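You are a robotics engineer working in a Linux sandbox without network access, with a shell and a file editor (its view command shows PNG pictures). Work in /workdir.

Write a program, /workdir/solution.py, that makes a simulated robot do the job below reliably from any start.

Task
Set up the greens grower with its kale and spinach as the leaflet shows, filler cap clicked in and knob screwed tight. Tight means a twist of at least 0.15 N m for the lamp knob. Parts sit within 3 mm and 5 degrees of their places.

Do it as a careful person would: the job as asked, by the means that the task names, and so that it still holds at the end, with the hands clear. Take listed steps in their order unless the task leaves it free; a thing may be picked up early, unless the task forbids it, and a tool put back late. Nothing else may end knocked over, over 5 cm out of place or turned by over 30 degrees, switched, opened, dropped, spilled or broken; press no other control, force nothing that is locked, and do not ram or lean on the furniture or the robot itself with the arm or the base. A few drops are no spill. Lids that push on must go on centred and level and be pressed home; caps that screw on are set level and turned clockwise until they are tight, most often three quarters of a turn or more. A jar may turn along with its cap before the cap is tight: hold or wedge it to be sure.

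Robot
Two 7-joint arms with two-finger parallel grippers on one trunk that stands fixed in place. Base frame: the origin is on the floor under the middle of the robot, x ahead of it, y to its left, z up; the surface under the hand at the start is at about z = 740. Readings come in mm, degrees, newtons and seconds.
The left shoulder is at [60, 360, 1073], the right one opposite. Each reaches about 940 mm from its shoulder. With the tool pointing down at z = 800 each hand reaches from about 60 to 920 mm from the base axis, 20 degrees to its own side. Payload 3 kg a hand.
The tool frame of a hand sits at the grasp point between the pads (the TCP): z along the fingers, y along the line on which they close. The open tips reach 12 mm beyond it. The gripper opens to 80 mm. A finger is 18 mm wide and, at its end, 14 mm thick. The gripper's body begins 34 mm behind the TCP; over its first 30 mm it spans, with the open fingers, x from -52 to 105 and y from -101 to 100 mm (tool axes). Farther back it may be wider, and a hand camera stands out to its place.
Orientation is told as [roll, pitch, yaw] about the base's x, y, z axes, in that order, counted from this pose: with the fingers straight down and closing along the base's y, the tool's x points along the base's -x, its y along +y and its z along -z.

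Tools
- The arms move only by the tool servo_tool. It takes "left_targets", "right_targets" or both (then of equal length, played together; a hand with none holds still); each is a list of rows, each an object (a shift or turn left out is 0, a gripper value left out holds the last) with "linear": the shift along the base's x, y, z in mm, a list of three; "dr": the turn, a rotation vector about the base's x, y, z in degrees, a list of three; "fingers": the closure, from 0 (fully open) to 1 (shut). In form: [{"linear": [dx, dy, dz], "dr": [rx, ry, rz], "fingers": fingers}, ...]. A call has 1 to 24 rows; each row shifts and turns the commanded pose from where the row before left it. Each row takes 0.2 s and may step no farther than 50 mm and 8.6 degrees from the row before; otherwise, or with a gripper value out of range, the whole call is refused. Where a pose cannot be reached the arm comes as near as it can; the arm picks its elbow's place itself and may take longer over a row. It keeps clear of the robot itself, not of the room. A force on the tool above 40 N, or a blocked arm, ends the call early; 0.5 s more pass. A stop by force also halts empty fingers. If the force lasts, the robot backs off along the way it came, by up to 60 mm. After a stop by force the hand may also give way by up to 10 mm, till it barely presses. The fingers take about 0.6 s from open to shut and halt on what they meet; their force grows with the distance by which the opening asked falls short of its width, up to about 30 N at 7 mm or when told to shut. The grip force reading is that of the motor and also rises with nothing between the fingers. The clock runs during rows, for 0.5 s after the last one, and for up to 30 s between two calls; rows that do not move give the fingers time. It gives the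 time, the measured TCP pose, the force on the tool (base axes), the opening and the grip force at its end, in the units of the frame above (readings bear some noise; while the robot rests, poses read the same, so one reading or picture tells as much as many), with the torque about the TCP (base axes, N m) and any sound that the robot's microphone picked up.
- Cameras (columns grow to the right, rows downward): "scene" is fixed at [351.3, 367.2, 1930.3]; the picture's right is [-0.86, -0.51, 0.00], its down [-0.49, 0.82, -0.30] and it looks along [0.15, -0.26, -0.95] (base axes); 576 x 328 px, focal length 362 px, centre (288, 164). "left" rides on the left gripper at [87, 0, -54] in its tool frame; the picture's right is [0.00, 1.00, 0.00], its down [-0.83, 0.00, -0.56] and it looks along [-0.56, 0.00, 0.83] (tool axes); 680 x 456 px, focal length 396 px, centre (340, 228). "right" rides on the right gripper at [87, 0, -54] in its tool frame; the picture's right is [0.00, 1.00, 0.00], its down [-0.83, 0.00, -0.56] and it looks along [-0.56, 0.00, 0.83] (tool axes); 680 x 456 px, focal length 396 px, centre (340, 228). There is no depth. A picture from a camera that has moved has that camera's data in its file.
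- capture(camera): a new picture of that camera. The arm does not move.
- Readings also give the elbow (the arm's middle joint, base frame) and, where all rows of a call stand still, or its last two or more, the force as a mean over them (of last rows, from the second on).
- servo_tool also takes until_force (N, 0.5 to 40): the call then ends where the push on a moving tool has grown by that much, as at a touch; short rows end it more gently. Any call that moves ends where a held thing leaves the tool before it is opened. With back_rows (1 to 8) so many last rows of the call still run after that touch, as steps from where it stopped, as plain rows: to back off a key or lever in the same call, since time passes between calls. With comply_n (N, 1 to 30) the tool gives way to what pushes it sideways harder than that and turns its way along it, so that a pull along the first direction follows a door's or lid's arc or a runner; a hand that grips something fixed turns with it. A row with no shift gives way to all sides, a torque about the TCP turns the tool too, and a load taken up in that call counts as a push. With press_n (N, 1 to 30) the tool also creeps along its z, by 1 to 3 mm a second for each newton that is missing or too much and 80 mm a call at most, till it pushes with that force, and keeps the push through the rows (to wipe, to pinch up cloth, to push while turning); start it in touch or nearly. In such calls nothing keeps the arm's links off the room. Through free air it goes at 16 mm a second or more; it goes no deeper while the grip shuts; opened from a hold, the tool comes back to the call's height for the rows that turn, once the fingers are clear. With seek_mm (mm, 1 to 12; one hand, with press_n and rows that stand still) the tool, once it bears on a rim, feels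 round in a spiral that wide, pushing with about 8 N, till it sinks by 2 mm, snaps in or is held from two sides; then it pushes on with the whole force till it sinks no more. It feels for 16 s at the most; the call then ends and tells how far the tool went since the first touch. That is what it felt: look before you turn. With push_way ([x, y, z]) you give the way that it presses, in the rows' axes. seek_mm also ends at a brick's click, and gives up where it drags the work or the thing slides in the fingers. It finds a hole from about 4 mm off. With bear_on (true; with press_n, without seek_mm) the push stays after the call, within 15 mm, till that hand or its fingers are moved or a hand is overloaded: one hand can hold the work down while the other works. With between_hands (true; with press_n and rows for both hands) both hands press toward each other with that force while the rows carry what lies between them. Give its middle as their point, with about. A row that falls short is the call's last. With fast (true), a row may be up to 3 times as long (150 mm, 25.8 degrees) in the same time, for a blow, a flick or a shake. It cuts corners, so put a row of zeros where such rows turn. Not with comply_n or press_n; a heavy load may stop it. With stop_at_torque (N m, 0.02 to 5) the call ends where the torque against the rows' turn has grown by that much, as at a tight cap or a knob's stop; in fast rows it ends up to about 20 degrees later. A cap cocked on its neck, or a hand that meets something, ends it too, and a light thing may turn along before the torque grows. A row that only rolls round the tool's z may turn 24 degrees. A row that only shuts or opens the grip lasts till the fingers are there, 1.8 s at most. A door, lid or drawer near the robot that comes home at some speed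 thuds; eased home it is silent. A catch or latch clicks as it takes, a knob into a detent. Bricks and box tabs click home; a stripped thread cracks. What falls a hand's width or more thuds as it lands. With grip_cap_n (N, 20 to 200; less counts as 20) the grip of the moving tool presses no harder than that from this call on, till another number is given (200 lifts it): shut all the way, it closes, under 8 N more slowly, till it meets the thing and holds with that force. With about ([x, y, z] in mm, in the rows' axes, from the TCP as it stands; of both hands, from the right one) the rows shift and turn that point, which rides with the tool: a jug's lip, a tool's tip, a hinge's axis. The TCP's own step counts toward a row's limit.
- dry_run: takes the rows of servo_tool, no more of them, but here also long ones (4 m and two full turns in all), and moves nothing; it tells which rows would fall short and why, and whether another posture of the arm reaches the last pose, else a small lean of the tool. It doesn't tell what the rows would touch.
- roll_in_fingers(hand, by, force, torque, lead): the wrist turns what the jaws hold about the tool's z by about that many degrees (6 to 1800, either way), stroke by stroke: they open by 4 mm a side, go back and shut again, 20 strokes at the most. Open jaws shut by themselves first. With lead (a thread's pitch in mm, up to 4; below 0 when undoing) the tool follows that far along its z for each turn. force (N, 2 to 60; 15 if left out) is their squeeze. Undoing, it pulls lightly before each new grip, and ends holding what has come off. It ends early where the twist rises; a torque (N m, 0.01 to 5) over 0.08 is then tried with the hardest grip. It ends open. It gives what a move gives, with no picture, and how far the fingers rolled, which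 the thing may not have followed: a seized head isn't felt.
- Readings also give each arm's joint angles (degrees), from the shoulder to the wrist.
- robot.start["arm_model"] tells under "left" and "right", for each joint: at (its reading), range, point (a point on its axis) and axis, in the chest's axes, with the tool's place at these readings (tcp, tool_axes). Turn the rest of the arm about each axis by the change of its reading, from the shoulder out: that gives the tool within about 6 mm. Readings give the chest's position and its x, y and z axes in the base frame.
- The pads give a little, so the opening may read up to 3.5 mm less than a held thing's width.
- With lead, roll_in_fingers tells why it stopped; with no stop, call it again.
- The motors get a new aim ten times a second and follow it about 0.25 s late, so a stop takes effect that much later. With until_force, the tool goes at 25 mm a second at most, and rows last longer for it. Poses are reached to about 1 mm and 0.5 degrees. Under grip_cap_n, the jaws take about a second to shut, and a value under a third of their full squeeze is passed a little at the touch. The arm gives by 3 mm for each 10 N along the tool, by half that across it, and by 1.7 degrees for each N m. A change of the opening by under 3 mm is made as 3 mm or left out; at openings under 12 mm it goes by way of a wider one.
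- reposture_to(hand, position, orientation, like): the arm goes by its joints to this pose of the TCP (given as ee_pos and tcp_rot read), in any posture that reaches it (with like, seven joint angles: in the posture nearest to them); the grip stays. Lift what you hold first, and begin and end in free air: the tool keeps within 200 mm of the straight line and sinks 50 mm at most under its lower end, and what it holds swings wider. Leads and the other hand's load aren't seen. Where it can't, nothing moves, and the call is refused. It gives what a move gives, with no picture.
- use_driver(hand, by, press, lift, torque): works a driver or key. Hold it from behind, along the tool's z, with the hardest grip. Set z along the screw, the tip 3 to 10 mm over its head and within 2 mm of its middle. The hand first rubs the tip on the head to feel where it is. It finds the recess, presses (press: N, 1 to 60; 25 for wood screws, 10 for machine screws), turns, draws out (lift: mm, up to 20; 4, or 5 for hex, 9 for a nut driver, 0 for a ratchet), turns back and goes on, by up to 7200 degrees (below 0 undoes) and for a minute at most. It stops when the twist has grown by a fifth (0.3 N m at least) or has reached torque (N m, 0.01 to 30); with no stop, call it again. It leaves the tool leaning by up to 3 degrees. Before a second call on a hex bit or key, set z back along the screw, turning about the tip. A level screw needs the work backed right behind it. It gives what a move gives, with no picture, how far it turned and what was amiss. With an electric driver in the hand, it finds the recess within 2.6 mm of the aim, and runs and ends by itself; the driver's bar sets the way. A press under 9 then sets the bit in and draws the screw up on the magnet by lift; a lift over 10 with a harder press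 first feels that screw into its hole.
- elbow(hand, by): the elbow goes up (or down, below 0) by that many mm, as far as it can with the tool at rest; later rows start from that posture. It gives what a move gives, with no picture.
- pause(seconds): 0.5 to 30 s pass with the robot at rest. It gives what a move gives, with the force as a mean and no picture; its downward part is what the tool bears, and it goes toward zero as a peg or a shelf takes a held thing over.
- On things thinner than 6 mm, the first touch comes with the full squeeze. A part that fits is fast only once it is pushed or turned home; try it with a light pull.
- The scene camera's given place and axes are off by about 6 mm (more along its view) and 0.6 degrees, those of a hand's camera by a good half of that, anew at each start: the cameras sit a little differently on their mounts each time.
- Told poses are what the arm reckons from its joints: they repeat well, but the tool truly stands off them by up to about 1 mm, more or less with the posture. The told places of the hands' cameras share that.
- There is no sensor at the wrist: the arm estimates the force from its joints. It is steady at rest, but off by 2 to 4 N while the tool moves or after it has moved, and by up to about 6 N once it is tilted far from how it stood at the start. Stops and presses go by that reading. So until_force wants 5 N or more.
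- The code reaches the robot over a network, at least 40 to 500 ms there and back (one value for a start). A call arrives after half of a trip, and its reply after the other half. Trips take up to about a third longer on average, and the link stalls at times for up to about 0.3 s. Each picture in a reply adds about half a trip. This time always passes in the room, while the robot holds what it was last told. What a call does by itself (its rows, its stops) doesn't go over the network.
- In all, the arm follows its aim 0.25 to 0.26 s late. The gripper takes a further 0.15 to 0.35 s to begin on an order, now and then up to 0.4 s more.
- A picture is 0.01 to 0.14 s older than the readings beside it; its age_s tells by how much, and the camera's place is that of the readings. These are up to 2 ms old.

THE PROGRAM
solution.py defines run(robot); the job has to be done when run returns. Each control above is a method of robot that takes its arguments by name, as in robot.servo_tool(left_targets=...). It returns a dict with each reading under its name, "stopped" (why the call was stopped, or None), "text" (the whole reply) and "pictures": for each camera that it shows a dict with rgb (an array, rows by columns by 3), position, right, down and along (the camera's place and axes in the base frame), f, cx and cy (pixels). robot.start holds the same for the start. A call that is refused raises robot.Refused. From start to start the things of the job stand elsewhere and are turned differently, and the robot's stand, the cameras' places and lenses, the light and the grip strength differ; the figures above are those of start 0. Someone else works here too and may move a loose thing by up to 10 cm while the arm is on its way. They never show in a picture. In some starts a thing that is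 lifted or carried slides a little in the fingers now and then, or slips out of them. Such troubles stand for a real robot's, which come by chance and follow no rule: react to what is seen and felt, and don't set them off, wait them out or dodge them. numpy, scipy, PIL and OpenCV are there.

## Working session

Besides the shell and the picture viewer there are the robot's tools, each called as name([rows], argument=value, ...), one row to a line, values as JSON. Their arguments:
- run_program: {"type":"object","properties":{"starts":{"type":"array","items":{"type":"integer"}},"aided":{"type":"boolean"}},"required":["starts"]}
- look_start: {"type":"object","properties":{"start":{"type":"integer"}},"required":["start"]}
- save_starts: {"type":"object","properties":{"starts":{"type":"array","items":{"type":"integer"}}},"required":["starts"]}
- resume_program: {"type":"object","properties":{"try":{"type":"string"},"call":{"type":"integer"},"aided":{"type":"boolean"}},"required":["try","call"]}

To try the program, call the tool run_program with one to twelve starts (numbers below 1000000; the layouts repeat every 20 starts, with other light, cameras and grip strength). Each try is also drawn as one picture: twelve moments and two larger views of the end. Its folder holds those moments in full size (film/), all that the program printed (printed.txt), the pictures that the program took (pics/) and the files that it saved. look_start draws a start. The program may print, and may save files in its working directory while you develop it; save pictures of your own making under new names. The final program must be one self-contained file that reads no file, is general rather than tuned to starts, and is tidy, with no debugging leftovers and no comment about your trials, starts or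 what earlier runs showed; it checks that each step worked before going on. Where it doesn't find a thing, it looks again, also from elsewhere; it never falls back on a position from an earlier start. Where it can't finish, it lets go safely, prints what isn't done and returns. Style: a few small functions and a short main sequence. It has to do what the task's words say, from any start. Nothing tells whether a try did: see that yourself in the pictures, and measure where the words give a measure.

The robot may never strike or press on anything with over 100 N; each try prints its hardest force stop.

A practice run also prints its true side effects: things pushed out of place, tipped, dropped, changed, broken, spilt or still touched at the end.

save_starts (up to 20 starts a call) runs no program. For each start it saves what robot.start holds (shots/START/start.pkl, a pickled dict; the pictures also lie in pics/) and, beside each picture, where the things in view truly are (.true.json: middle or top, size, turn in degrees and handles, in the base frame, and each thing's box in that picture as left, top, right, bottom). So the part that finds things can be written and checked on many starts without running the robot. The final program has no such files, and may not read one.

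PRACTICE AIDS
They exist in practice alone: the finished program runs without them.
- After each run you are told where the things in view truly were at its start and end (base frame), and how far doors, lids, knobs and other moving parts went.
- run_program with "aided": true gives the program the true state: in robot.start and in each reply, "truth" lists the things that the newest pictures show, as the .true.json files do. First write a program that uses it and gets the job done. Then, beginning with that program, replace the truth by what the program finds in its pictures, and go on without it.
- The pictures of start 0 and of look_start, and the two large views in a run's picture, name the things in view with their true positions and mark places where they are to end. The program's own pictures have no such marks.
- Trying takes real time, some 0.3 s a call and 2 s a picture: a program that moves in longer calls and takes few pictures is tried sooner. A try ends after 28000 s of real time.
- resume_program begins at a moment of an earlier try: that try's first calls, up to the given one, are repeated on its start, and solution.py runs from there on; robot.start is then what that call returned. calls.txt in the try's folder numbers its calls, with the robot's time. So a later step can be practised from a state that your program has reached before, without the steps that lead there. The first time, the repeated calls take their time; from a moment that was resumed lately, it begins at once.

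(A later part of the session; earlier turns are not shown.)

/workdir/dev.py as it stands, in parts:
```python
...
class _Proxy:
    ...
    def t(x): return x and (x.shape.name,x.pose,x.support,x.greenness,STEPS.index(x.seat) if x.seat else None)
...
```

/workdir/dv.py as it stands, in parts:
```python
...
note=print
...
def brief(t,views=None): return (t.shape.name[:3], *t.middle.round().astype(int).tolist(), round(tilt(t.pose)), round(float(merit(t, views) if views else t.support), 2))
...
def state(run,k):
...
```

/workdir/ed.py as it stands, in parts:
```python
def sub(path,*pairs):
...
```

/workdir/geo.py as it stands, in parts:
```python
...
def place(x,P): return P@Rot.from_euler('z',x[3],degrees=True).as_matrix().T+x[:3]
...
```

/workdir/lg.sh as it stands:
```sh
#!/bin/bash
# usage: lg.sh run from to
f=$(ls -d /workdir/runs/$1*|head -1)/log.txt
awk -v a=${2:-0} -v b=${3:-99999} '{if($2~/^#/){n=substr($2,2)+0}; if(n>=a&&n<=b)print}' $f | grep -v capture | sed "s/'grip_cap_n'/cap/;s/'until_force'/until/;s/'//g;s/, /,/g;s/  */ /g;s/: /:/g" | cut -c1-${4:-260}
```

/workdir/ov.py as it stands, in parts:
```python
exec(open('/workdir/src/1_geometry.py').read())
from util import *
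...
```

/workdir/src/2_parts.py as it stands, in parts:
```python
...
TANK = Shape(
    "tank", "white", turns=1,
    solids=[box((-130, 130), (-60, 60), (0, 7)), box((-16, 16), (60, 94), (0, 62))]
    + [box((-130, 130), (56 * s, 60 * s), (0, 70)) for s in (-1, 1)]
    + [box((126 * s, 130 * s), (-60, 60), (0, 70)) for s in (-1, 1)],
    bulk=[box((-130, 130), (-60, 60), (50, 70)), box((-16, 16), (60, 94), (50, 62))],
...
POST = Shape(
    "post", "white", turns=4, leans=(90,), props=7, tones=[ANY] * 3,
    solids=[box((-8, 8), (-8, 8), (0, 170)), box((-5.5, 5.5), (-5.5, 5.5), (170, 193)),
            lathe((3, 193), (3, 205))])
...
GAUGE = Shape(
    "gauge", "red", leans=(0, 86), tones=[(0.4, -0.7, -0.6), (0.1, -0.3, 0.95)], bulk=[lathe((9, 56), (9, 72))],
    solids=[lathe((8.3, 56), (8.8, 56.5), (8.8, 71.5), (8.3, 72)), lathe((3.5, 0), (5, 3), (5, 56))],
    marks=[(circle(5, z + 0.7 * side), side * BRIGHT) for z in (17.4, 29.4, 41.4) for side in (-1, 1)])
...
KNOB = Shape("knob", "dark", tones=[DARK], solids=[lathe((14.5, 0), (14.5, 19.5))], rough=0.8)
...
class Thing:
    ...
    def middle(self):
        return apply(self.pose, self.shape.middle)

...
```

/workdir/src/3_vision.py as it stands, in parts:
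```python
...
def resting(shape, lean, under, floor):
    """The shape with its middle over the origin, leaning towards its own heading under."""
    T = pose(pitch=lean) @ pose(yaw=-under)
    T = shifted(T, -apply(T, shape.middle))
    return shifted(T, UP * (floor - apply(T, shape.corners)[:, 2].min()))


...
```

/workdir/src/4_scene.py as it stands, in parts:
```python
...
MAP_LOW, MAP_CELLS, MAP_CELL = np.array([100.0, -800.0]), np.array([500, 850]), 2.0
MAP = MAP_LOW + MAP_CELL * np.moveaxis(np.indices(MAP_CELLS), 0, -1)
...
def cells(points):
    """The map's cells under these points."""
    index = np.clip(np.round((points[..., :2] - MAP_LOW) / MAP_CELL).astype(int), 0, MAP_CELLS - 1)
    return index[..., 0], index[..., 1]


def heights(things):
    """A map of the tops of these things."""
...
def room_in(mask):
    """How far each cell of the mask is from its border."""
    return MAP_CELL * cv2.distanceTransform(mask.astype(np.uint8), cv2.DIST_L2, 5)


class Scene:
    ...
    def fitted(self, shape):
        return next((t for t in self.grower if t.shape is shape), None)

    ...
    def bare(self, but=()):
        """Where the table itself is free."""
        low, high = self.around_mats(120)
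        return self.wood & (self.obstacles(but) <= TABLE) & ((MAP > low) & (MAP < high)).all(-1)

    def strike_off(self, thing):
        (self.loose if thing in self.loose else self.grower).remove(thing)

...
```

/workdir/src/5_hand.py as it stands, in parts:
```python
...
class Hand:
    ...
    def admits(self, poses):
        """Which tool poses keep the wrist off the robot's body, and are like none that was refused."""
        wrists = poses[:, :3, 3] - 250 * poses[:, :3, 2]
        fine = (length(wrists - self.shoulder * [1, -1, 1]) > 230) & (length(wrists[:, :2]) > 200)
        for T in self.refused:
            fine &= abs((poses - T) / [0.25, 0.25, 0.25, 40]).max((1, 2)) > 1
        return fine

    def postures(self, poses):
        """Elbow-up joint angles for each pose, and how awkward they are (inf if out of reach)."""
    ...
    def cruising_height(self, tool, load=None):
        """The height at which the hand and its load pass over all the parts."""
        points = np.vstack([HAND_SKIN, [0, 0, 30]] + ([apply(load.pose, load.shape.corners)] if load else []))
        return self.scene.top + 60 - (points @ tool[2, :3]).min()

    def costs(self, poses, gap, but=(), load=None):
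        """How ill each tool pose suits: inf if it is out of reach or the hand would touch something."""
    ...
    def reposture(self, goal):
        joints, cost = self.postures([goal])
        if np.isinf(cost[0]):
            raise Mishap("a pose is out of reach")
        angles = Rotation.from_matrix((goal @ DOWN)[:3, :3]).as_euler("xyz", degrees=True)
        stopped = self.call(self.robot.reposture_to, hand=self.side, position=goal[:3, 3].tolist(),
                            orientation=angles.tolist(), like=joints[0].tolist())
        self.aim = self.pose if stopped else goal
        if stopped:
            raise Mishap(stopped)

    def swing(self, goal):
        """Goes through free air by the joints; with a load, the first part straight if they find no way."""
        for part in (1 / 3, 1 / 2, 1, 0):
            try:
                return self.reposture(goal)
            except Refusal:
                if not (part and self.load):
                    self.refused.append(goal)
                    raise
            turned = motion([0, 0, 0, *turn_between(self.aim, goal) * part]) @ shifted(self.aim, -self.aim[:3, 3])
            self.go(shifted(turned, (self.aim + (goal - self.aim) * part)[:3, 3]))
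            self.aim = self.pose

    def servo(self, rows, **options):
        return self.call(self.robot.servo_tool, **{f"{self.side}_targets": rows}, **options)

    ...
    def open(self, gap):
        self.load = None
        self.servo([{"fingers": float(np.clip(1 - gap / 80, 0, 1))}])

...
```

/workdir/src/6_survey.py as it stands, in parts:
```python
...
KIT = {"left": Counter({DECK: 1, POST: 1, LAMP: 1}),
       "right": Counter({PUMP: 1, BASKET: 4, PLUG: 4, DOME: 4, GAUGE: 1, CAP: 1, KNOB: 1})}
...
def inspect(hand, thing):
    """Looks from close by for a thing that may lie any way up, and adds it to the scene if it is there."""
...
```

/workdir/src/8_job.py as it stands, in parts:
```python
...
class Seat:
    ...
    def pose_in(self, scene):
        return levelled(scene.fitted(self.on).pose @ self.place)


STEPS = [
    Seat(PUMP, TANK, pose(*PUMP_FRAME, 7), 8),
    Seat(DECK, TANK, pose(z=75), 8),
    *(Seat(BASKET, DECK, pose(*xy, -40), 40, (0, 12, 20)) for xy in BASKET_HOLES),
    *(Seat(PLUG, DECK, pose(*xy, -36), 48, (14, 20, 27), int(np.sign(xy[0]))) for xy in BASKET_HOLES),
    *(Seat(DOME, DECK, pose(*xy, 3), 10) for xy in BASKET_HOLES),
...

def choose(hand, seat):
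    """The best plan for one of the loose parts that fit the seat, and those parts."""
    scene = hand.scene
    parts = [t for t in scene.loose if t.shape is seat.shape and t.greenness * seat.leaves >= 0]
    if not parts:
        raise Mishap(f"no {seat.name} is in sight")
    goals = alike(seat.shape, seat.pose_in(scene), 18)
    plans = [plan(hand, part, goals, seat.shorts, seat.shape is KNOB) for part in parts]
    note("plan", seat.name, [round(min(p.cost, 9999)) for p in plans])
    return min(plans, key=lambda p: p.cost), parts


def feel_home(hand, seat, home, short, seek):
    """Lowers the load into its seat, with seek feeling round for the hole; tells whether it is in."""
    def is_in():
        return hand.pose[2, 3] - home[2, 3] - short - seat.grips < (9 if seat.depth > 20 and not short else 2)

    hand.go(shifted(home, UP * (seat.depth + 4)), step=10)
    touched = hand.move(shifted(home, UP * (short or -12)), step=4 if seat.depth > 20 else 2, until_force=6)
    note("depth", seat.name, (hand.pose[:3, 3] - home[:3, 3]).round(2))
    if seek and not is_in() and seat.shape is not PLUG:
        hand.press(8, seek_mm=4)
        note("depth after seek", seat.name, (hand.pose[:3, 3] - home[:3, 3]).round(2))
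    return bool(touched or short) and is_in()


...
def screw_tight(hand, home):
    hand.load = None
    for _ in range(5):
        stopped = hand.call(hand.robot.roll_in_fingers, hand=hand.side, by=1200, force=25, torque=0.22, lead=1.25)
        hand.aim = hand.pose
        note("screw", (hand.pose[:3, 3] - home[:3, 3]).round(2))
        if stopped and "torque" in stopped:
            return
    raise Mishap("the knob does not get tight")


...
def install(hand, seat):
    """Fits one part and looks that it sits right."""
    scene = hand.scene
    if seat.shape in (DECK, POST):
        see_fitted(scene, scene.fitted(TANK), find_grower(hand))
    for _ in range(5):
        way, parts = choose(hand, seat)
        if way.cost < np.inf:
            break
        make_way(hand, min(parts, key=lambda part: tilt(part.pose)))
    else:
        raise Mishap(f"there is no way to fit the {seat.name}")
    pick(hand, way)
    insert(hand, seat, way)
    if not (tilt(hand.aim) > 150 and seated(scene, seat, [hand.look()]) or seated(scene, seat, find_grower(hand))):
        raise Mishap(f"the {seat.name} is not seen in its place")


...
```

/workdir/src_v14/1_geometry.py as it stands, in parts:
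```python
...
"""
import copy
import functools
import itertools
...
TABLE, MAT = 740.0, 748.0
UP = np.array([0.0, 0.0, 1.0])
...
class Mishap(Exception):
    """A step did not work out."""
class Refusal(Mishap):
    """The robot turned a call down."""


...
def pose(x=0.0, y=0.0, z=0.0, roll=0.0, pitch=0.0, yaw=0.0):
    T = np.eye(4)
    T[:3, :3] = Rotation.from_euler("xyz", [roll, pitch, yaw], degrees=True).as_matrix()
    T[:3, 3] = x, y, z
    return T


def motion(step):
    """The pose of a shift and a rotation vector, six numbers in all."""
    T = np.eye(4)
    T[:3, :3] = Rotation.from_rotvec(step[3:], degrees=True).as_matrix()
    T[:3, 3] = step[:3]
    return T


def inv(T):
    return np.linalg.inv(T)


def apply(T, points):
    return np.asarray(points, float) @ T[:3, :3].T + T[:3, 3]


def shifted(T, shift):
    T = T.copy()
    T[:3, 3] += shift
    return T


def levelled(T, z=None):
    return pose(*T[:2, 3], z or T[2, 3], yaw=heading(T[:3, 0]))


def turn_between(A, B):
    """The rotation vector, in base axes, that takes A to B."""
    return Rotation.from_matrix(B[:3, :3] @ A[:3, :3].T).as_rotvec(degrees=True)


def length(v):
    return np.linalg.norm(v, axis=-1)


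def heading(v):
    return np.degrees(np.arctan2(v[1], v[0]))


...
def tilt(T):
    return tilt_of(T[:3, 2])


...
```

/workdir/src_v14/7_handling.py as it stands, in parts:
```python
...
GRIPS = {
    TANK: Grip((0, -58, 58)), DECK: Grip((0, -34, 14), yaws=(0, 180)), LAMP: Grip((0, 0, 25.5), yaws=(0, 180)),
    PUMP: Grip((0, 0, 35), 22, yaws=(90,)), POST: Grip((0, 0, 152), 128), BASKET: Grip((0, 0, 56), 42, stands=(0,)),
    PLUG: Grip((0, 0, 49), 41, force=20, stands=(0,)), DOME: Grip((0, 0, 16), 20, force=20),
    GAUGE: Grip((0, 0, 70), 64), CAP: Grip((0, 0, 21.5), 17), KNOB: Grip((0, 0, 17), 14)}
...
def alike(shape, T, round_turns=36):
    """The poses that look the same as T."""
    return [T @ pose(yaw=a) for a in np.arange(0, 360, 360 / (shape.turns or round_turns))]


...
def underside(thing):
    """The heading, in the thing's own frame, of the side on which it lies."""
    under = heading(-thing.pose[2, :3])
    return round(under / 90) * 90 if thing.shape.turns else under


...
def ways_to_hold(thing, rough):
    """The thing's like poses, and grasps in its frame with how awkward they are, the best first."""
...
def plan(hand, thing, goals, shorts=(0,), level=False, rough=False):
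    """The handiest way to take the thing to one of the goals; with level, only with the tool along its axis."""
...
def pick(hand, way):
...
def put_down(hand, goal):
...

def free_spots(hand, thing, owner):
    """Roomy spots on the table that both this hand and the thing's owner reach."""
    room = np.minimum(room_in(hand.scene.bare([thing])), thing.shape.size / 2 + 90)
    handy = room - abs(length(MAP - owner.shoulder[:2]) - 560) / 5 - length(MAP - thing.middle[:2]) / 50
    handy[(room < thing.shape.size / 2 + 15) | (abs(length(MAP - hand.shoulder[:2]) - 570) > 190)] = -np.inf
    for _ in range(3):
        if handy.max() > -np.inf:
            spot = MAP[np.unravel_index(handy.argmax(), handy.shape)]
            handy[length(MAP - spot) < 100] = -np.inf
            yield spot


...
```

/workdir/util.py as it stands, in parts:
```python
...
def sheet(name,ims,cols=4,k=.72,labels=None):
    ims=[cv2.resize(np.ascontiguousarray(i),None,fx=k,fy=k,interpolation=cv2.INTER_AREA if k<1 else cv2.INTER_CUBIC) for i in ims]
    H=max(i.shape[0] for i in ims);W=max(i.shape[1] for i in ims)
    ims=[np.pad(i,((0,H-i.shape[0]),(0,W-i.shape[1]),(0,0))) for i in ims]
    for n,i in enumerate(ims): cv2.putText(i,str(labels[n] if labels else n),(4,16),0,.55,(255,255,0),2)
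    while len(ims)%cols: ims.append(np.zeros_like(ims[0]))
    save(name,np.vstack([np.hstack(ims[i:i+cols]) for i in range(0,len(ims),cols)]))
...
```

```bash
cd /workdir && ./lg.sh 022_start77 440 638 200 | grep -E "plan|MISHAP|aside|STEP|REFUSED|slide|seated|depth" | cut -c1-170; cat > b8.py <<'E'
from dv import *
sc,L,R=state('022_start77',16);p=next(t for t in sc.loose if t.shape is POST);print(brief(p),heading(p.pose[:3,2]),[brief(t) for t in sc.loose]);tk=sc.fitted(TANK);print(brief(tk),heading(tk.pose[:3,0]))
seat=STEPS[16];goals=alike(POST,seat.pose_in(sc),18);print(goals[0][:3,3])
for h in (L,R):
  st,gr=ways_to_hold(p,False)
  for g,a in gr:
    if a>60: continue
    P=[T@g for T in st];G=[T@g for T in goals];ld=Thing(POST,inv(g))
    print(h.side,round(a),round(tilt(g)),'take',h.costs(P,26,[p]).round(),h.postures(P)[1].round(),'put',h.costs(G,26,[p],ld).round(),h.postures(G)[1].round())
E
python3 b8.py
```

```text
867 depth filler cap [0.8 0.45 1.39]
874 seated filler cap [ 0.5 0.6 -0.1] 0.4 0.94 0.57
874 STEP 16 post after call 452
886 plan post [9999]
886 MISHAP there is no way to take the post
907 seated post [ 0.6 -0.4 -0.3] 1.0 0.16 0.28
961 plan post [9999]
961 MISHAP there is no way to take the post
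982 seated post [ 1.1 -1.1 0.8] 1.6 0.17 0.29
1036 plan post [556]
1055 MISHAP a pose is out of reach
1098 plan post [9999]
1098 MISHAP there is no way to take the post
1119 seated post [-0.3 -0.6 -0.1] 0.4 0.16 0.28
1174 plan post [9999]
1174 MISHAP there is no way to take the post
1195 seated post [ 0.6 -1. -0. ] 1.2 0.17 0.28
1249 plan post [557]
1295 depth post [ 0.1 0.53 -0.1 ]
1310 seated post [-0. 0.3 0.2] 0.1 0.92 0.88
1310 STEP 17 lamp after call 595
1310 plan lamp [11]
1336 depth lamp [ 0.83 -0.09 -0.17]
1339 seated lamp [-0.3 2.8 0.2] 3.4 0.83 0.99
1339 STEP 18 knob after call 613
1339 plan knob [1]
1369 depth knob [0.67 0.17 6.81]
1539 seated knob [-0.6 -1.9 -1.5] 0.3 0.98 0.99
('pos', 504, 440, 763, 90, 0.84) -93.54914320844779 [('pos', 504, 440, 763, 90, 0.84), ('lam', 587, 433, 760, 0, 0.94), ('kno', 748, -217, 758, 0, 0.95)]
('tan', 595, 54, 775, 0, 0.95) 178.21347179180302
[593.46926578  -7.15526234 760.07689308]
left 21 124 take [inf] [inf] put [inf 25. 28. 16.] [inf 25. 28. 14.]
left 30 135 take [inf] [inf] put [inf 24. 27. 13.] [ 9. 24. 27. 12.]
left 31 114 take [80.] [20.] put [inf inf inf inf] [inf 36. inf inf]
left 40 135 take [inf] [inf] put [inf 24. 27. 13.] [16. 24. 27. 12.]
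left 41 114 take [80.] [20.] put [inf inf inf inf] [inf 36. inf inf]
left 41 114 take [inf] [inf] put [inf inf 29. 22.] [inf 26. 29. 22.]
left 43 102 take [79.] [24.] put [inf inf inf inf] [inf 39. 99. inf]
left 43 102 take [inf] [inf] put [inf inf 31. inf] [inf 27. 31. inf]
left 50 135 take [inf] [inf] put [inf 23. 27. 13.] [32. 23. 27. 12.]
left 51 124 take [78.] [20.] put [inf inf inf inf] [inf 33. inf inf]
left 51 114 take [80.] [20.] put [inf inf inf inf] [inf 36. inf inf]
left 51 114 take [inf] [inf] put [inf inf 29. 24.] [inf 26. 29. 24.]
left 53 102 take [79.] [24.] put [inf inf inf inf] [inf 38. 99. inf]
left 53 102 take [inf] [inf] put [inf inf 31. inf] [inf 27. 31. inf]
left 55 90 take [75.] [19.] put [inf inf inf inf] [inf 41. 91. inf]
left 55 90 take [73.] [16.] put [inf inf inf inf] [inf 28. 35. inf]
left 59 144 take [inf] [86.] put [ 8. 22. 27. 11.] [ 7. 22. 27. 11.]
right 21 124 take [inf] [inf] put [inf 15. 28. 25.] [inf 14. 28. 25.]
right 30 135 take [inf] [inf] put [inf 12. 27. 24.] [ 8. 12. 27. 24.]
right 31 114 take [inf] [inf] put [inf inf inf 37.] [inf inf inf 37.]
right 40 135 take [inf] [inf] put [inf 13. 27. 24.] [ 8. 12. 27. 24.]
right 41 114 take [inf] [inf] put [inf inf inf 36.] [inf inf inf 36.]
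right 41 114 take [inf] [inf] put [inf inf 29. 26.] [inf 21. 29. 26.]
right 43 102 take [inf] [inf] put [inf inf inf 39.] [inf inf inf 39.]
right 43 102 take [inf] [inf] put [inf inf 30. 27.] [inf inf 30. 27.]
right 50 135 take [inf] [inf] put [inf 13. 27. 24.] [ 8. 12. 27. 24.]
right 51 124 take [inf] [inf] put [inf inf inf 34.] [inf inf inf 34.]
right 51 114 take [inf] [inf] put [inf inf inf 36.] [inf inf inf 36.]
right 51 114 take [inf] [inf] put [inf inf 29. 26.] [inf 23. 29. 26.]
right 53 102 take [inf] [inf] put [inf inf inf 39.] [inf inf inf 39.]
right 53 102 take [inf] [inf] put [inf inf 30. 27.] [inf inf 30. 27.]
right 55 90 take [inf] [inf] put [inf inf inf 41.] [inf inf 90. 41.]
right 55 90 take [inf] [inf] put [inf inf inf 28.] [inf inf 32. 28.]
right 59 144 take [inf] [inf] put [ 8. 11. 26. 23.] [ 7. 11. 26. 23.]
```

```bash
cd /workdir && cat > b8.py <<'E'
from dv import *
sc,L,R=state('022_start77',16);p=next(t for t in sc.loose if t.shape is POST)
print(L.model['range'],len(L.refused))
st,gr=ways_to_hold(p,False)
for g,a in gr:
    if a>100: continue
    T=st[0]@g;q,c=L.postures([T]);hi=shifted(T,UP*max(60,L.cruising_height(T)-T[2,3]));q2,c2=L.postures([hi])
    print(round(a),round(tilt(g)),T[:3,3].round(),T[:3,2].round(2),T[:3,0].round(2),q.round(),c.round(),L.admits(T[None]),'hi',round(hi[2,3]),q2.round(),c2.round(),L.costs([T],26,[p]).round())
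E
python3 b8.py
```

```text
[[-164.  164.]
 [ -99.   99.]
 [-164.  164.]
 [   6.  174.]
 [-164.  164.]
 [ -33.  179.]
 [-209.  119.]] 0
21 124 [503. 415. 766.] [ 0.03  0.56 -0.83] [-0.05 -0.83 -0.56] [[  -1.   25.    0.  138.  -70.   37. -201.]] [inf] [ True] hi 946 [[   6.   -4.   -3.  145.  -48.   50. -201.]] [inf] [inf]
30 135 [503. 415. 771.] [ 0.04  0.71 -0.71] [-0.05 -0.71 -0.71] [[   7.   27.   -2.  137.  -72.   47. -201.]] [inf] [ True] hi 966 [[   9.   -4.   -2.  143.  -55.   59. -201.]] [inf] [inf]
31 114 [503. 415. 766.] [ 0.02  0.41 -0.91] [0.06 0.91 0.41] [[ -2.  24.  -4. 140. -62.  25. -40.]] [20.] [ True] hi 942 [[ -2.  -5.   0. 146. -37.  43. -67.]] [25.] [80.]
40 135 [503. 415. 773.] [ 0.04  0.71 -0.71] [-0.05 -0.71 -0.71] [[   7.   26.   -2.  137.  -72.   47. -201.]] [inf] [ True] hi 966 [[   9.   -4.   -2.  143.  -55.   59. -201.]] [inf] [inf]
41 114 [503. 415. 768.] [ 0.02  0.41 -0.91] [0.06 0.91 0.41] [[ -2.  23.  -4. 140. -62.  26. -40.]] [20.] [ True] hi 942 [[ -2.  -5.   0. 146. -37.  43. -67.]] [25.] [80.]
41 114 [503. 415. 768.] [ 0.02  0.41 -0.91] [-0.06 -0.91 -0.41] [[ -12.   24.    6.  140.  -66.   29. -201.]] [inf] [ True] hi 942 [[   6.   -5.   -7.  146.  -37.   43. -201.]] [inf] [inf]
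43 102 [503. 415. 766.] [ 0.01  0.21 -0.98] [0.06 0.98 0.21] [[ -4.  23.  -5. 143. -41.  15. -62.]] [24.] [ True] hi 944 [[ -5.  -6.   0. 147. -19.  39. -83.]] [24.] [79.]
43 102 [503. 415. 766.] [ 0.01  0.21 -0.98] [-0.06 -0.98 -0.21] [[ -32.   26.   21.  141.  -61.   24. -201.]] [inf] [ True] hi 944 [[ -5.  -6.   0. 147. -19.  39.  97.]] [47.] [inf]
50 135 [503. 415. 776.] [ 0.04  0.71 -0.71] [-0.05 -0.71 -0.71] [[   6.   26.   -2.  137.  -72.   47. -201.]] [inf] [ True] hi 966 [[   9.   -4.   -2.  143.  -55.   59. -201.]] [inf] [inf]
51 124 [503. 415. 773.] [ 0.03  0.56 -0.83] [0.05 0.83 0.56] [[  2.  24.  -3. 139. -68.  36. -31.]] [20.] [ True] hi 939 [[  2.  -3.   0. 145. -48.  49. -55.]] [23.] [78.]
51 114 [503. 415. 771.] [ 0.02  0.41 -0.91] [0.06 0.91 0.41] [[ -2.  23.  -4. 141. -61.  26. -41.]] [20.] [ True] hi 942 [[ -2.  -5.   0. 146. -37.  43. -67.]] [25.] [80.]
51 114 [503. 415. 771.] [ 0.02  0.41 -0.91] [-0.06 -0.91 -0.41] [[ -12.   23.    6.  140.  -65.   29. -201.]] [inf] [ True] hi 942 [[   6.   -5.   -7.  146.  -37.   43. -201.]] [inf] [inf]
53 102 [503. 415. 768.] [ 0.01  0.21 -0.98] [0.06 0.98 0.21] [[ -4.  23.  -5. 143. -41.  15. -62.]] [24.] [ True] hi 944 [[ -5.  -6.   0. 147. -19.  39. -83.]] [24.] [79.]
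53 102 [503. 415. 768.] [ 0.01  0.21 -0.98] [-0.06 -0.98 -0.21] [[ -32.   25.   21.  141.  -60.   24. -201.]] [inf] [ True] hi 944 [[ -5.  -6.   0. 147. -19.  39.  97.]] [47.] [inf]
55 90 [503. 415. 766.] [-0.01  0.   -1.  ] [ 0.06  1.   -0.  ] [[  -7.   23.    0.  145.   -1.   12. -100.]] [19.] [ True] hi 944 [[  -7.   -6.    0.  146.   -0.   40. -101.]] [20.] [75.]
55 90 [503. 415. 766.] [-0.01  0.   -1.  ] [-0.06 -1.    0.  ] [[ -7.  23.  -0. 145.  -0.  12.  79.]] [16.] [ True] hi 944 [[ -7.  -6.   0. 146.  -0.  40.  79.]] [18.] [73.]
59 144 [503. 415. 776.] [ 0.05  0.81 -0.59] [-0.04 -0.59 -0.81] [[  12.   29.   -3.  135.  -73.   56. -200.]] [86.] [ True] hi 981 [[  12.   -2.   -1.  142.  -60.   68. -201.]] [inf] [inf]
61 124 [503. 415. 776.] [ 0.03  0.56 -0.83] [0.05 0.83 0.56] [[  2.  23.  -3. 139. -68.  36. -31.]] [20.] [ True] hi 939 [[  2.  -3.   0. 145. -48.  49. -55.]] [23.] [23.]
61 114 [503. 415. 773.] [ 0.02  0.41 -0.91] [0.06 0.91 0.41] [[ -2.  23.  -4. 141. -61.  26. -41.]] [20.] [ True] hi 942 [[ -2.  -5.   0. 146. -37.  43. -67.]] [25.] [80.]
61 114 [503. 415. 773.] [ 0.02  0.41 -0.91] [-0.06 -0.91 -0.41] [[ -12.   23.    6.  140.  -65.   29. -201.]] [inf] [ True] hi 942 [[   6.   -5.   -7.  146.  -37.   43. -201.]] [inf] [inf]
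63 102 [503. 415. 771.] [ 0.01  0.21 -0.98] [0.06 0.98 0.21] [[ -4.  22.  -5. 144. -40.  16. -63.]] [24.] [ True] hi 944 [[ -5.  -6.   0. 147. -19.  39. -83.]] [24.] [79.]
63 102 [503. 415. 771.] [ 0.01  0.21 -0.98] [-0.06 -0.98 -0.21] [[ -33.   25.   22.  141.  -60.   24. -201.]] [inf] [ True] hi 944 [[ -5.  -6.   0. 147. -19.  39.  97.]] [47.] [inf]
65 90 [503. 415. 768.] [-0.01  0.   -1.  ] [ 0.06  1.   -0.  ] [[  -7.   23.    0.  145.   -1.   13. -100.]] [19.] [ True] hi 944 [[  -7.   -6.    0.  146.   -0.   40. -101.]] [20.] [75.]
65 90 [503. 415. 768.] [-0.01  0.   -1.  ] [-0.06 -1.    0.  ] [[ -7.  23.  -0. 145.  -0.  13.  79.]] [17.] [ True] hi 944 [[ -7.  -6.   0. 146.  -0.  40.  79.]] [18.] [73.]
71 114 [503. 415. 776.] [ 0.02  0.41 -0.91] [0.06 0.91 0.41] [[ -2.  22.  -3. 141. -60.  26. -41.]] [20.] [ True] hi 942 [[ -2.  -5.   0. 146. -37.  43. -67.]] [25.] [25.]
71 114 [503. 415. 776.] [ 0.02  0.41 -0.91] [-0.06 -0.91 -0.41] [[ -12.   22.    7.  140.  -65.   29. -201.]] [inf] [ True] hi 942 [[   6.   -5.   -7.  146.  -37.   43. -201.]] [inf] [inf]
73 102 [503. 415. 773.] [ 0.01  0.21 -0.98] [0.06 0.98 0.21] [[ -4.  22.  -5. 144. -40.  16. -63.]] [24.] [ True] hi 944 [[ -5.  -6.   0. 147. -19.  39. -83.]] [24.] [79.]
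73 102 [503. 415. 773.] [ 0.01  0.21 -0.98] [-0.06 -0.98 -0.21] [[ -33.   24.   22.  141.  -59.   24. -201.]] [inf] [ True] hi 944 [[ -5.  -6.   0. 147. -19.  39.  97.]] [47.] [inf]
75 90 [503. 415. 771.] [-0.01  0.   -1.  ] [ 0.06  1.   -0.  ] [[  -7.   22.    0.  145.   -1.   13. -100.]] [19.] [ True] hi 944 [[  -7.   -6.    0.  146.   -0.   40. -101.]] [20.] [75.]
75 90 [503. 415. 771.] [-0.01  0.   -1.  ] [-0.06 -1.    0.  ] [[ -7.  22.  -0. 145.  -0.  13.  79.]] [17.] [ True] hi 944 [[ -7.  -6.   0. 146.  -0.  40.  79.]] [18.] [73.]
75 70 [503. 415. 766.] [-0.03 -0.34 -0.94] [-0.06 -0.94  0.34] [[-13.  24.   4. 139.  41.  28.  39.]] [16.] [ True] hi 942 [[-12.  -2.  -0. 142.  25.  50.  56.]] [12.] [71.]
83 102 [503. 415. 776.] [ 0.01  0.21 -0.98] [0.06 0.98 0.21] [[ -4.  21.  -4. 144. -40.  16. -63.]] [24.] [ True] hi 944 [[ -5.  -6.   0. 147. -19.  39. -83.]] [24.] [24.]
83 102 [503. 415. 776.] [ 0.01  0.21 -0.98] [-0.06 -0.98 -0.21] [[ -33.   24.   23.  141.  -59.   24. -201.]] [inf] [ True] hi 944 [[ -5.  -6.   0. 147. -19.  39.  97.]] [47.] [inf]
85 90 [503. 415. 773.] [-0.01  0.   -1.  ] [ 0.06  1.   -0.  ] [[  -7.   22.    0.  145.   -1.   13. -100.]] [19.] [ True] hi 944 [[  -7.   -6.    0.  146.   -0.   40. -101.]] [20.] [20.]
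85 90 [503. 415. 773.] [-0.01  0.   -1.  ] [-0.06 -1.    0.  ] [[ -7.  22.  -0. 145.  -0.  13.  79.]] [17.] [ True] hi 944 [[ -7.  -6.   0. 146.  -0.  40.  79.]] [18.] [18.]
85 70 [503. 415. 768.] [-0.03 -0.34 -0.94] [-0.06 -0.94  0.34] [[-13.  24.   3. 139.  41.  28.  39.]] [15.] [ True] hi 942 [[-12.  -2.  -0. 142.  25.  50.  56.]] [12.] [70.]
95 90 [503. 415. 776.] [-0.01  0.   -1.  ] [ 0.06  1.   -0.  ] [[  -7.   21.    0.  146.   -0.   14. -100.]] [19.] [ True] hi 944 [[  -7.   -6.    0.  146.   -0.   40. -101.]] [20.] [20.]
95 90 [503. 415. 776.] [-0.01  0.   -1.  ] [-0.06 -1.    0.  ] [[ -7.  21.  -0. 146.  -0.  14.  79.]] [17.] [ True] hi 944 [[ -7.  -6.   0. 146.  -0.  40.  79.]] [18.] [18.]
95 70 [503. 415. 771.] [-0.03 -0.34 -0.94] [-0.06 -0.94  0.34] [[-13.  23.   3. 139.  40.  29.  39.]] [15.] [ True] hi 942 [[-12.  -2.  -0. 142.  25.  50.  56.]] [12.] [70.]
```

```bash
cd /workdir && cat > b9.py <<'E'
from dv import *
ims=[]
for run,k in (('022_start77',16),('022_start108',0),('022_start73',18),('022_start71',15)):
    sc,L,R=state(run,k)
    im=np.zeros((*MAP_CELLS,3),np.uint8);im[sc.wood]=(150,110,60);im[sc.bare()]=(220,180,120);im[sc.mat]=(60,80,140);im[sc.leaflet]=255
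    h=heights(sc.things);im[h>0]=np.c_[np.clip((h[h>0]-740)*2,0,255),np.full((h>0).sum(),200),np.zeros((h>0).sum())]
    ims.append(np.ascontiguousarray(im[::-1,::-1]))
sheet('a',ims,2,1,[77,108,73,71])
E
python3 b9.py; grep -n "def resting" -A14 src/3_vision.py
```

```text
274:def resting(shape, lean, under, floor):
275-    """The shape with its middle over the origin, leaning towards its own heading under."""
276-    T = pose(pitch=lean) @ pose(yaw=-under)
277-    T = shifted(T, -apply(T, shape.middle))
278-    return shifted(T, UP * (floor - apply(T, shape.corners)[:, 2].min()))
279-
280-
281:def resting_poses(shape, fallen):
282-    """The ways in which the shape may lie; a fallen one lies any way up."""
283-    leans = FALLEN_LEANS if fallen and shape.size < 150 else shape.leans
284-    for lean, floor in itertools.product(leans, [(TABLE + MAT) / 2] + [MAT + shape.props] * bool(shape.props)):
285-        span = 360 if lean % 180 else 360 / (shape.turns or 360)
286-        for under in (0, 90) if shape is PUMP and lean % 180 else (0,):
287-            for yaw in np.arange(0, span, 4 if shape.size > 150 else 15):
288-                yield pose(yaw=yaw) @ resting(shape, lean, under, floor)
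289-
290-
291-def stencil(shape, T, radius):
292-    """Cells in the posed shape and cells just beside it, as (level, x, y)."""
293-    heights = apply(T, np.vstack([s.corners for s in shape.bulk]))[:, 2]
294-    levels = np.flatnonzero((LEVELS >= heights.min()) & (LEVELS <= heights.max()))
295-    cells = np.random.default_rng(0).integers([levels[0], -radius, -radius],
```

View /workdir/v/a.png

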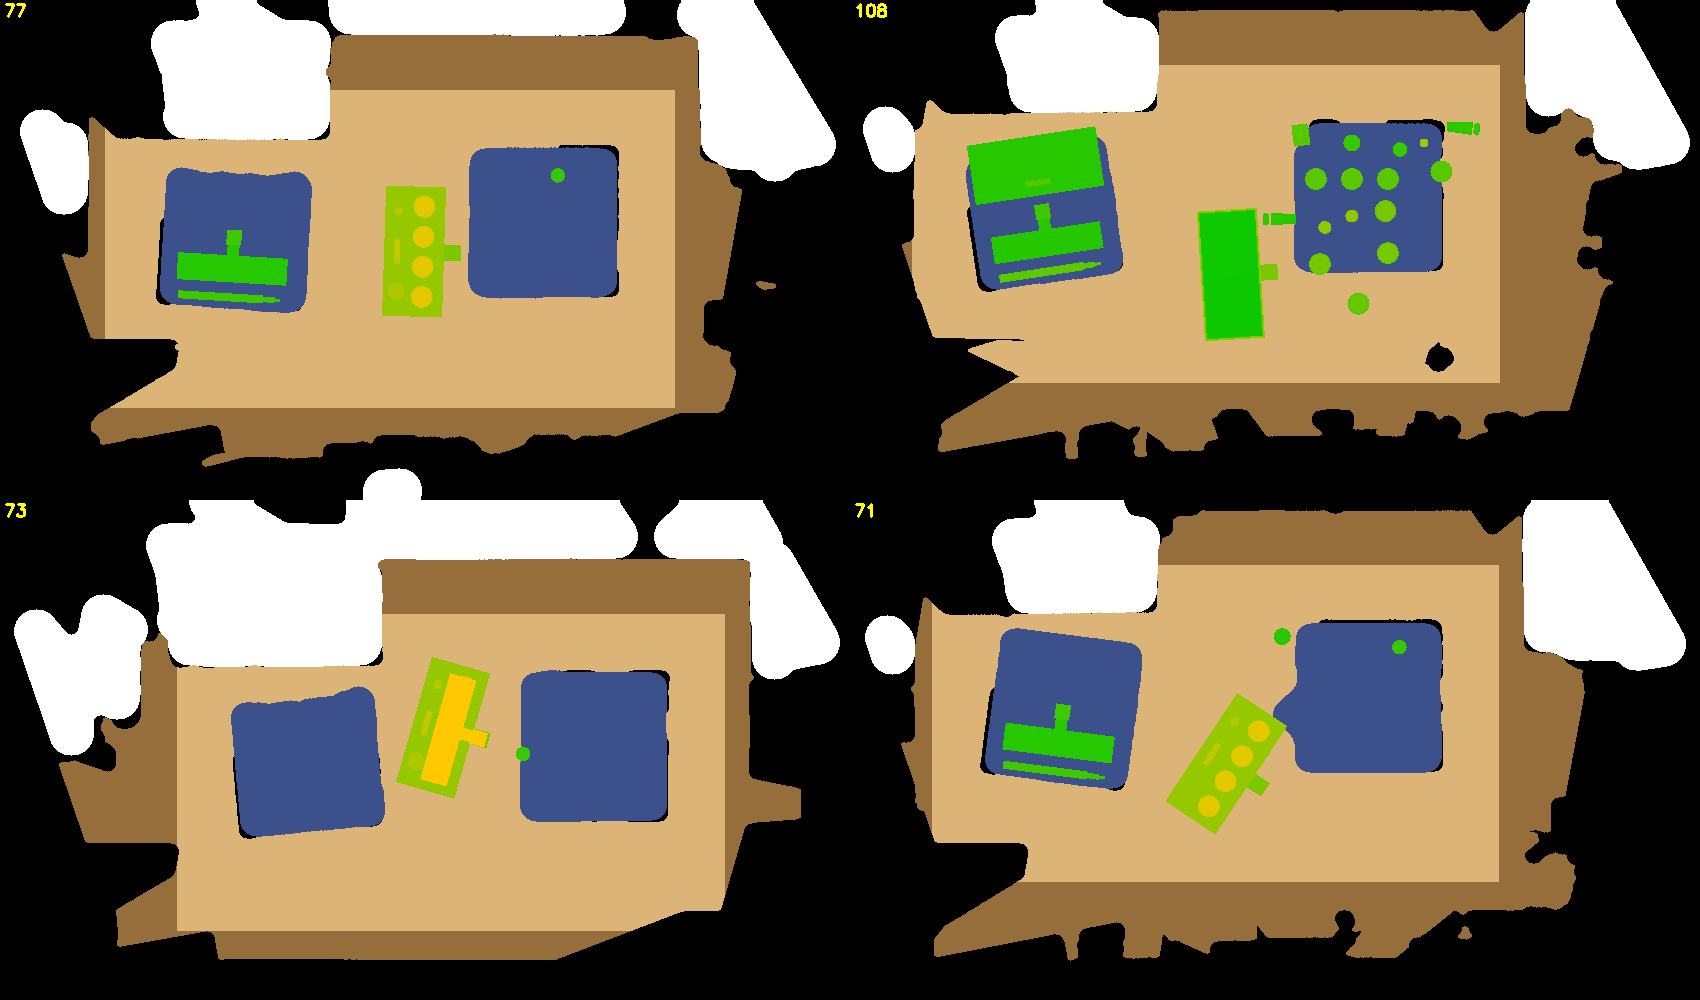

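```bash
cd /workdir && rm -rf src_v15 && cp -r src src_v15 && cat ed.py && cat > e2.py <<'E'
from ed import sub
s=open('src/7_handling.py').read()
i=s.index('def free_spots')
s=s[:i]+'''def free_spots(hand, thing, owner, room):
    """Roomy spots on the table, away from the thing, that both this hand and the thing's owner reach."""
    away = length(MAP - thing.middle[:2])
    handy = np.minimum(room, thing.shape.size / 2 + 90) - abs(length(MAP - owner.shoulder[:2]) - 560) / 5 - away / 50
    handy[(room < 40) | (away < 50) | (abs(length(MAP - hand.shoulder[:2]) - 570) > 190)] = -np.inf
    for _ in range(6):
        if handy.max() > -np.inf:
            spot = MAP[np.unravel_index(handy.argmax(), handy.shape)]
            handy[length(MAP - spot) < 90] = -np.inf
            yield spot


def serves(purpose, thing, place):
    """Whether the purpose, which plans for a thing, finds a way once the thing lies at that place."""
    before, thing.pose = thing.pose, place
    cost = purpose(thing).cost
    thing.pose = before
    return cost < 250


def ways_aside(hand, thing, owner, lean, rough):
    """Plans that lay the thing on the table at that lean, a lying one with its top towards its owner."""
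    rest, room = resting(thing.shape, lean, underside(thing), TABLE), room_in(hand.scene.bare([thing]))
    for spot in free_spots(hand, thing, owner, room):
        yaws = heading(owner.shoulder[:2] - spot) + (np.arange(-60, 61, 20) if lean > 45 else np.arange(0, 360, 20))
        goals = [pose(*spot, yaw=yaw) @ rest for yaw in yaws]
        goals = [T for T in goals if room[cells(apply(T, thing.shape.skin))].min() > 12]
        while goals and (way := plan(hand, thing, goals, (0, 3), rough=rough)).cost < np.inf:
            yield way
            goals = [T for T in goals if length(turn_between(T, way.goal)) > 25]


def set_aside(thing, owner, purpose=None):
    """Stands the thing up on a free spot, or else lays it there; tells whether either hand could."""
    if thing.shape in (GAUGE, POST):
        leans = [max(thing.shape.leans)]
    elif tilt(thing.pose) > 125:
        leans = [90, 105]
    else:
        leans = GRIPS[thing.shape].stands + (90,) * int(thing.lying)
    manners = [(lean, False) for lean in leans] + [(tilt(thing.pose) * thing.lying, True)]
    for hand, manner in itertools.product((owner, owner.other), manners):
        for way in ways_aside(hand, thing, owner, *manner):
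            if not purpose or serves(purpose, thing, levelled(way.goal) if manner[0] < 45 else way.goal):
                note("aside", hand.side, thing.shape.name, round(tilt(thing.pose)), "to", manner, way.goal[:2, 3], bool(purpose))
                pick(hand, way)
                laid = put_down(hand, shifted(way.goal, UP * way.short))
                hand.scene.strike_off(laid)
                inspect(owner, laid)
                return True
    return False


def make_way(hand, thing, purpose):
    """Puts the thing where it serves the purpose; else moves it, or a neighbour that hems it in."""
    near = [t for t in hand.scene.loose if length(t.middle - thing.middle) < 60 + t.shape.size / 2]
    near.sort(key=lambda t: length(t.middle - thing.middle))
    if not (set_aside(thing, hand, purpose)
            or any(set_aside(t, hand if t.shape in KIT[hand.side] else hand.other) for t in near)):
        hand.scene.strike_off(thing)
        raise Mishap(f"there is no way to take the {thing.shape.name}")
'''
open('src/7_handling.py','w').write(s)
s=open('src/8_job.py').read()
i=s.index('def choose');j=s.index('def feel_home')
s=s[:i]+'''def choose(hand, seat):
    """The best plan for one of the loose parts that fit the seat; makes way for one if need be."""
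    def purpose(part):
        return plan(hand, part, alike(seat.shape, seat.pose_in(hand.scene), 18), seat.shorts, seat.shape is KNOB)

    for _ in range(5):
        parts = [t for t in hand.scene.loose if t.shape is seat.shape and t.greenness * seat.leaves >= 0]
        if not parts:
            raise Mishap(f"no {seat.name} is in sight")
        way = min(map(purpose, parts), key=lambda p: p.cost)
        note("plan", seat.name, round(min(way.cost, 9999)))
        if way.cost < 400:
            return way
        make_way(hand, min(parts, key=lambda part: tilt(part.pose)), purpose)
    raise Mishap(f"there is no way to fit the {seat.name}")


'''+s[j:]
i=s.index('    for _ in range(5):\n        way, parts = choose');j=s.index('    pick(hand, way)\n    insert')
s=s[:i]+'    way = choose(hand, seat)\n'+s[j:]
open('src/8_job.py','w').write(s)
s=open('src/5_hand.py').read()
i=s.index('    def swing');j=s.index('    def servo')
s=s[:i]+'''    def upright(self, tool):
        """A pose near this one, above everything, with the fingers straight down."""
        axis = np.cross(UP, tool[:3, 2])
        turned = motion([0, 0, 0, *axis / length(axis) * (180 - tilt(tool))]) @ shifted(tool, -tool[:3, 3])
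        return shifted(turned, [*apply(tool, [0, 0, -60])[:2], self.cruising_height(turned, self.load) + 30])

    def swing(self, goal):
        """Goes through free air by the joints; if they find no way to or from a leaning pose, by upright ones."""
        detour = [self.upright(T) for T in (self.aim, goal) if tilt(T) < 145]
        try:
            try:
                self.reposture(goal)
            except Refusal:
                if not detour:
                    raise
                for T in detour + [goal]:
                    self.reposture(T)
        except Mishap:
            self.refused.append(goal)
            raise

'''+s[j:]
open('src/5_hand.py','w').write(s)
E
python3 e2.py; for r in runs/02[12]*/log.txt; do grep " plan " $r | sed 's/.*\[//;s/\]//' | python3 -c "
import sys
print(sorted([min(map(int,l.split(','))) for l in sys.stdin])[-6:])"; done; python3 --version
```

```text
def sub(path,*pairs):
    path='/workdir/src/'+path if '/' not in path else path
    s=open(path).read()
    for a,b in pairs:
        if isinstance(a,tuple):
            i=s.index(a[0]);j=s.index(a[1],i) if a[1] else len(s);s=s[:i]+b+s[j:]
        else:
            assert s.count(a)==1,(path,a,s.count(a));s=s.replace(a,b)
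    open(path,'w').write(s)
[15, 15, 15, 15, 47, 132]
[15, 15, 15, 18, 114, 155]
[9999]
[15, 15, 15, 17, 31, 112]
[217, 9999, 9999, 9999, 9999, 9999]
[19, 19, 73, 113, 126, 9999]
[121, 140, 160, 240, 362, 9999]
[24, 25, 77, 148, 194, 9999]
[17, 22, 23, 23, 88, 198]
[17, 17, 19, 38, 119, 9999]
[65, 113, 116, 153, 221, 9999]
[557, 9999, 9999, 9999, 9999, 9999]
Python 3.13.15
```

```bash
cd /workdir && cat > e2.py <<'E'
from ed import sub
sub('5_hand.py',('raise Mishap("a pose is out of reach")','raise Refusal("a pose is out of reach")'),
(('        detour = [self.upright','    def servo'),'''        detour = [self.upright(T) for T in (self.aim, goal) if tilt(T) < 145]
        for way in [[goal]] + [detour + [goal]] * bool(detour):
            with contextlib.suppress(Refusal):
                for T in way:
                    self.reposture(T)
                return
        self.refused.append(goal)
        raise Refusal("the arm finds no way")

'''))
sub('1_geometry.py',('import copy\n','import contextlib\nimport copy\n'),('"""The robot turned a call down."""','"""The arm cannot do what it was asked to."""'))
sub('7_handling.py',(('    if not (set_aside(thing, hand, purpose)',None),'''    return set_aside(thing, hand, purpose) or any(
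        set_aside(t, hand if t.shape in KIT[hand.side] else hand.other) for t in near)
'''))
sub('8_job.py',(('        way = min(map(purpose','\n\ndef feel_home'),'''        way, part = min(map(purpose, parts), key=lambda p: p.cost), min(parts, key=lambda t: tilt(t.pose))
        note("plan", seat.name, round(min(way.cost, 9999)))
        if way.cost < 400 or not make_way(hand, part, purpose):
            if way.cost < np.inf:
                return way
            hand.scene.strike_off(part)
            break
    raise Mishap(f"there is no way to fit the {seat.name}")
'''))
E
python3 e2.py; cat > b10.py <<'E'
from dv import *
import sys
for run,k in (('022_start77',16),('022_start108',0),('022_start73',18),('022_start71',15),('022_start75',0),('022_start77',0)):
    sc,L,R=state(run,k);seat=STEPS[k];hand=L if seat.shape in KIT['left'] else R
    def purpose(part): return plan(hand, part, alike(seat.shape, seat.pose_in(hand.scene), 18), seat.shorts, seat.shape is KNOB)
    th=next(t for t in sc.loose if t.shape is seat.shape)
    import dv
    def pk(h,way):
        th.pose=levelled(way.goal) if tilt(way.goal)<45 else way.goal
        print('   cost',round(way.cost),'heading',round(heading(way.goal[:3,2 if th.lying else 0])),'then',purpose(th).cost);raise KeyError
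    dv.pick=pk;t0=time.time();print(run,k,brief(th),purpose(th).cost)
    try: print(make_way(hand,th,purpose))
    except KeyError: pass
    print('   %.1fs'%(time.time()-t0))
E
python3 b10.py
```

```text
022_start77 16 ('pos', 504, 440, 763, 90, 0.84) inf
aside left post 90 to (90, False) [ 455.11007566 -172.29099983] True
   cost 103 heading 127 then 95.2443251971252
   4.6s
022_start108 0 ('pum', 829, -3, 771, 0, 0.86) inf
aside right pump 0 to (np.float64(0.0), True) [468. -14.] True
   cost 241 heading 150 then 6.736570385508719
   40.0s
022_start73 18 ('kno', 591, -147, 757, 0, 0.86) inf
aside right knob 0 to (0, False) [344. 122.] True
   cost 46 heading 58 then 0.6675253589538209
   0.5s
022_start71 15 ('fil', 826, 35, 750, 0, 0.82) inf
aside right filler cap 0 to (0, False) [444. -14.] True
   cost 123 heading 51 then 0.7847892327196311
   1.1s
022_start75 0 ('pum', 753, -74, 771, 0, 0.81) inf
aside right pump 0 to (np.float64(0.0), True) [402.  -4.] True
   cost 110 heading 36 then 11.22981334334976
   1.5s
022_start77 0 ('pum', 762, -83, 771, 0, 0.8) inf
aside right pump 0 to (np.float64(0.0), True) [376. 102.] True
   cost 126 heading 26 then 145.92794998838795
   1.8s
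```

```bash
cd /workdir && ./lg.sh 022_start77 88 146 230 | grep -v "^[0-9]* #[0-9]* repos" | head -50
```

```text
234 inspect (pum,376,102,763,0,0.0) [(pum,375,102,763,0,0.78)]
234 plan pump [146]
240 #91 servo r {n:1,d:[0,0,0],f:0.34} [375.7,102.0,917.1] [0.1,26.0,115.8] F [-0.5,2.4,3.0] g 52.9 0.1 
241 #92 servo r {n:2,d:[0.0,0.0,-79.4]} [376.0,102.1,838.1] [0.1,26.1,115.8] F [-0.1,1.6,2.7] g 52.9 0.1 
241 fit pump [93] d [-0.22 0.46 -0.01] [0. 0. 0.1] sup 0.74
243 #94 servo r {n:1,d:[-0.2,0.5,-30.0]} [375.5,102.9,808.0] [0.1,26.1,115.7] F [-0.5,2.3,0.7] g 52.9 0.0 
245 #95 servo r {until:8,n:6,d:[0.0,0.0,-30.0]} [375.3,102.8,777.8] [0.1,26.1,115.8] F [-1.5,3.1,2.1] g 52.9 0.0 
247 #96 servo r {cap:200,n:2,d:[0,0,0],f:1.0} [375.1,102.7,777.8] [0.2,26.1,115.8] F [-1.7,3.1,2.2] g 43.5 28.0 
248 #97 servo r {n:3,d:[0.0,0.0,30.0]} [375.3,102.1,807.6] [0.2,26.0,115.8] F [-1.9,1.3,0.5] g 43.5 27.3 
250 #98 servo r {n:4,d:[0.0,0.0,120.3]} [375.4,101.7,908.4] [0.0,25.9,115.9] F [-1.7,1.9,-0.1] g 0.0 21.7 STOP row 4 (right hand):the held thing left the tool 
250 MISHAP the pump slipped out
250 RECOVER 98 after call 98
251 #99 servo r {n:1,d:[0.0,0.0,8.6]} [375.7,102.1,917.1] [0.0,25.9,116.0] F [-2.3,2.3,-0.5] g 0.0 22.1 
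255 #101 servo r {n:1,d:[0,0,0],f:0.0} [538.6,-3.7,970.0] [0.2,0.1,45.1] F [0.4,-0.2,0.5] g 80.0 0.1 
260 fit tank [102,104] d [ 0.01 0.01 -0.01] [-0. 0. 0.] sup 0.96
272 seated pump [-4.3 -3.8 -2.8] 6.5 0.36 0.0
272 stock [(pum,376,101,763,0,0.81)]
287 inspect (pum,376,101,763,0,0.84) [(pum,376,101,763,0,0.76)]
287 plan pump [146]
293 #118 servo r {n:1,d:[0,0,0],f:0.34} [375.6,101.3,916.8] [-0.1,26.1,115.9] F [0.7,1.1,1.0] g 52.9 0.1 
294 #119 servo r {n:2,d:[0.0,0.0,-79.4]} [375.6,100.8,837.1] [-0.1,26.2,115.8] F [-1.5,0.4,2.0] g 52.9 0.1 
294 fit pump [120] d [-0.05 0.12 0. ] [0. 0. 0.2] sup 0.73
296 #121 servo r {n:1,d:[-0.1,0.1,-30.0]} [375.5,102.0,808.0] [-0.1,26.1,115.8] F [-1.2,2.2,1.6] g 52.9 0.0 
298 #122 servo r {until:8,n:6,d:[0.0,0.0,-30.0]} [375.6,101.2,777.3] [-0.1,26.1,115.8] F [0.2,2.1,1.5] g 52.9 0.0 
300 #123 servo r {cap:200,n:2,d:[0,0,0],f:1.0} [375.5,101.2,777.4] [-0.1,26.1,115.9] F [0.1,2.1,1.5] g 43.7 28.1 
302 #124 servo r {n:3,d:[0.0,0.0,30.0]} [376.1,101.0,807.3] [-0.1,26.1,115.8] F [-0.5,2.2,-0.9] g 43.7 28.2 
303 #125 servo r {n:3,d:[0.0,0.0,119.9]} [375.7,101.0,927.3] [0.0,26.1,115.9] F [0.5,2.1,-1.5] g 43.7 27.5 
308 fit pump [127] d [-0.06 -0.24 -0.04] [ 0. -0.1 0. ] sup 0.55
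308 fit pump [127] d [ 0.68 -0.2 -2.11] [ 0. -0.1 0.1] sup 0.55
308 fit pump [127] d [ 0.03 -0.08 -3.17] [-0. -0. 0.] sup 0.24
308 fit pump [127] d [ 0.26 -0.17 0.76] [0. 0.1 0. ] sup 0.25
308 fit pump [127] d [ 0.62 -0.15 -1.85] [ 0. 0. -0.] sup 0.26
308 fit pump [127] d [ 2.69 -0.25 0.08] [-0. 7. 0.1] sup 0.65
308 fit pump [127] d [-1.78 -0.27 -2.23] [ 0. -4.7 0. ] sup 0.61
308 fit pump [127] d [-0.12 -0.28 -0.58] [-0. -8.8 -0. ] sup 0.55
308 fit pump [127] d [-2.08 0.42 -2.36] [-0. 3.1 0.1] sup 0.26
308 fit pump [127] d [ 1.71 -0.23 1.34] [-0. 0.5 0. ] sup 0.49
308 fit pump [127] d [-1.28 -0.15 0.65] [-0. 1.4 -0. ] sup 0.18
308 fit pump [127] d [-1.85 -0.18 -1.67] [-0. -6.4 0. ] sup 0.44
308 fit pump [127] d [-3.5 -0.21 -1.94] [-0. -2.1 -0. ] sup 0.17
308 fit pump [127] d [ 1.61 -0.08 -1.62] [-0. 1.6 0. ] sup 0.43
308 fit pump [127] d [-1.48 -0.17 0.74] [ 0. -4.7 -0. ] sup 0.33
308 fit pump [127] d [-0.9 0.01 -1.55] [-0. 2. -0.] sup 0.20
308 fit pump [127] d [-3.55 -0.16 -0.13] [ 0. -14.7 -0. ] sup 0.32
308 fit tank [127] d [-0.09 -0.06 -0.05] [-0. -0. 0.] sup 0.99
310 #128 servo r {n:3,d:[0.1,-0.0,-113.1]} [598.2,95.1,814.2] [0.0,26.4,-92.5] F [-0.9,-0.2,-0.1] g 43.7 27.5 
310 fit pump [129] d [-0.28 -0.01 -0.04] [-0. -0.1 0.2] sup 0.41
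310 fit pump [129] d [ 0.57 0.01 -2.2 ] [-0. -0.1 0.2] sup 0.41
310 fit pump [129] d [-0.9 -0.24 2.79] [-0.1 -0.3 0.1] sup 0.27
310 fit pump [129] d [-0.54 -0.1 0.84] [-0. -0.3 0.1] sup 0.32
```

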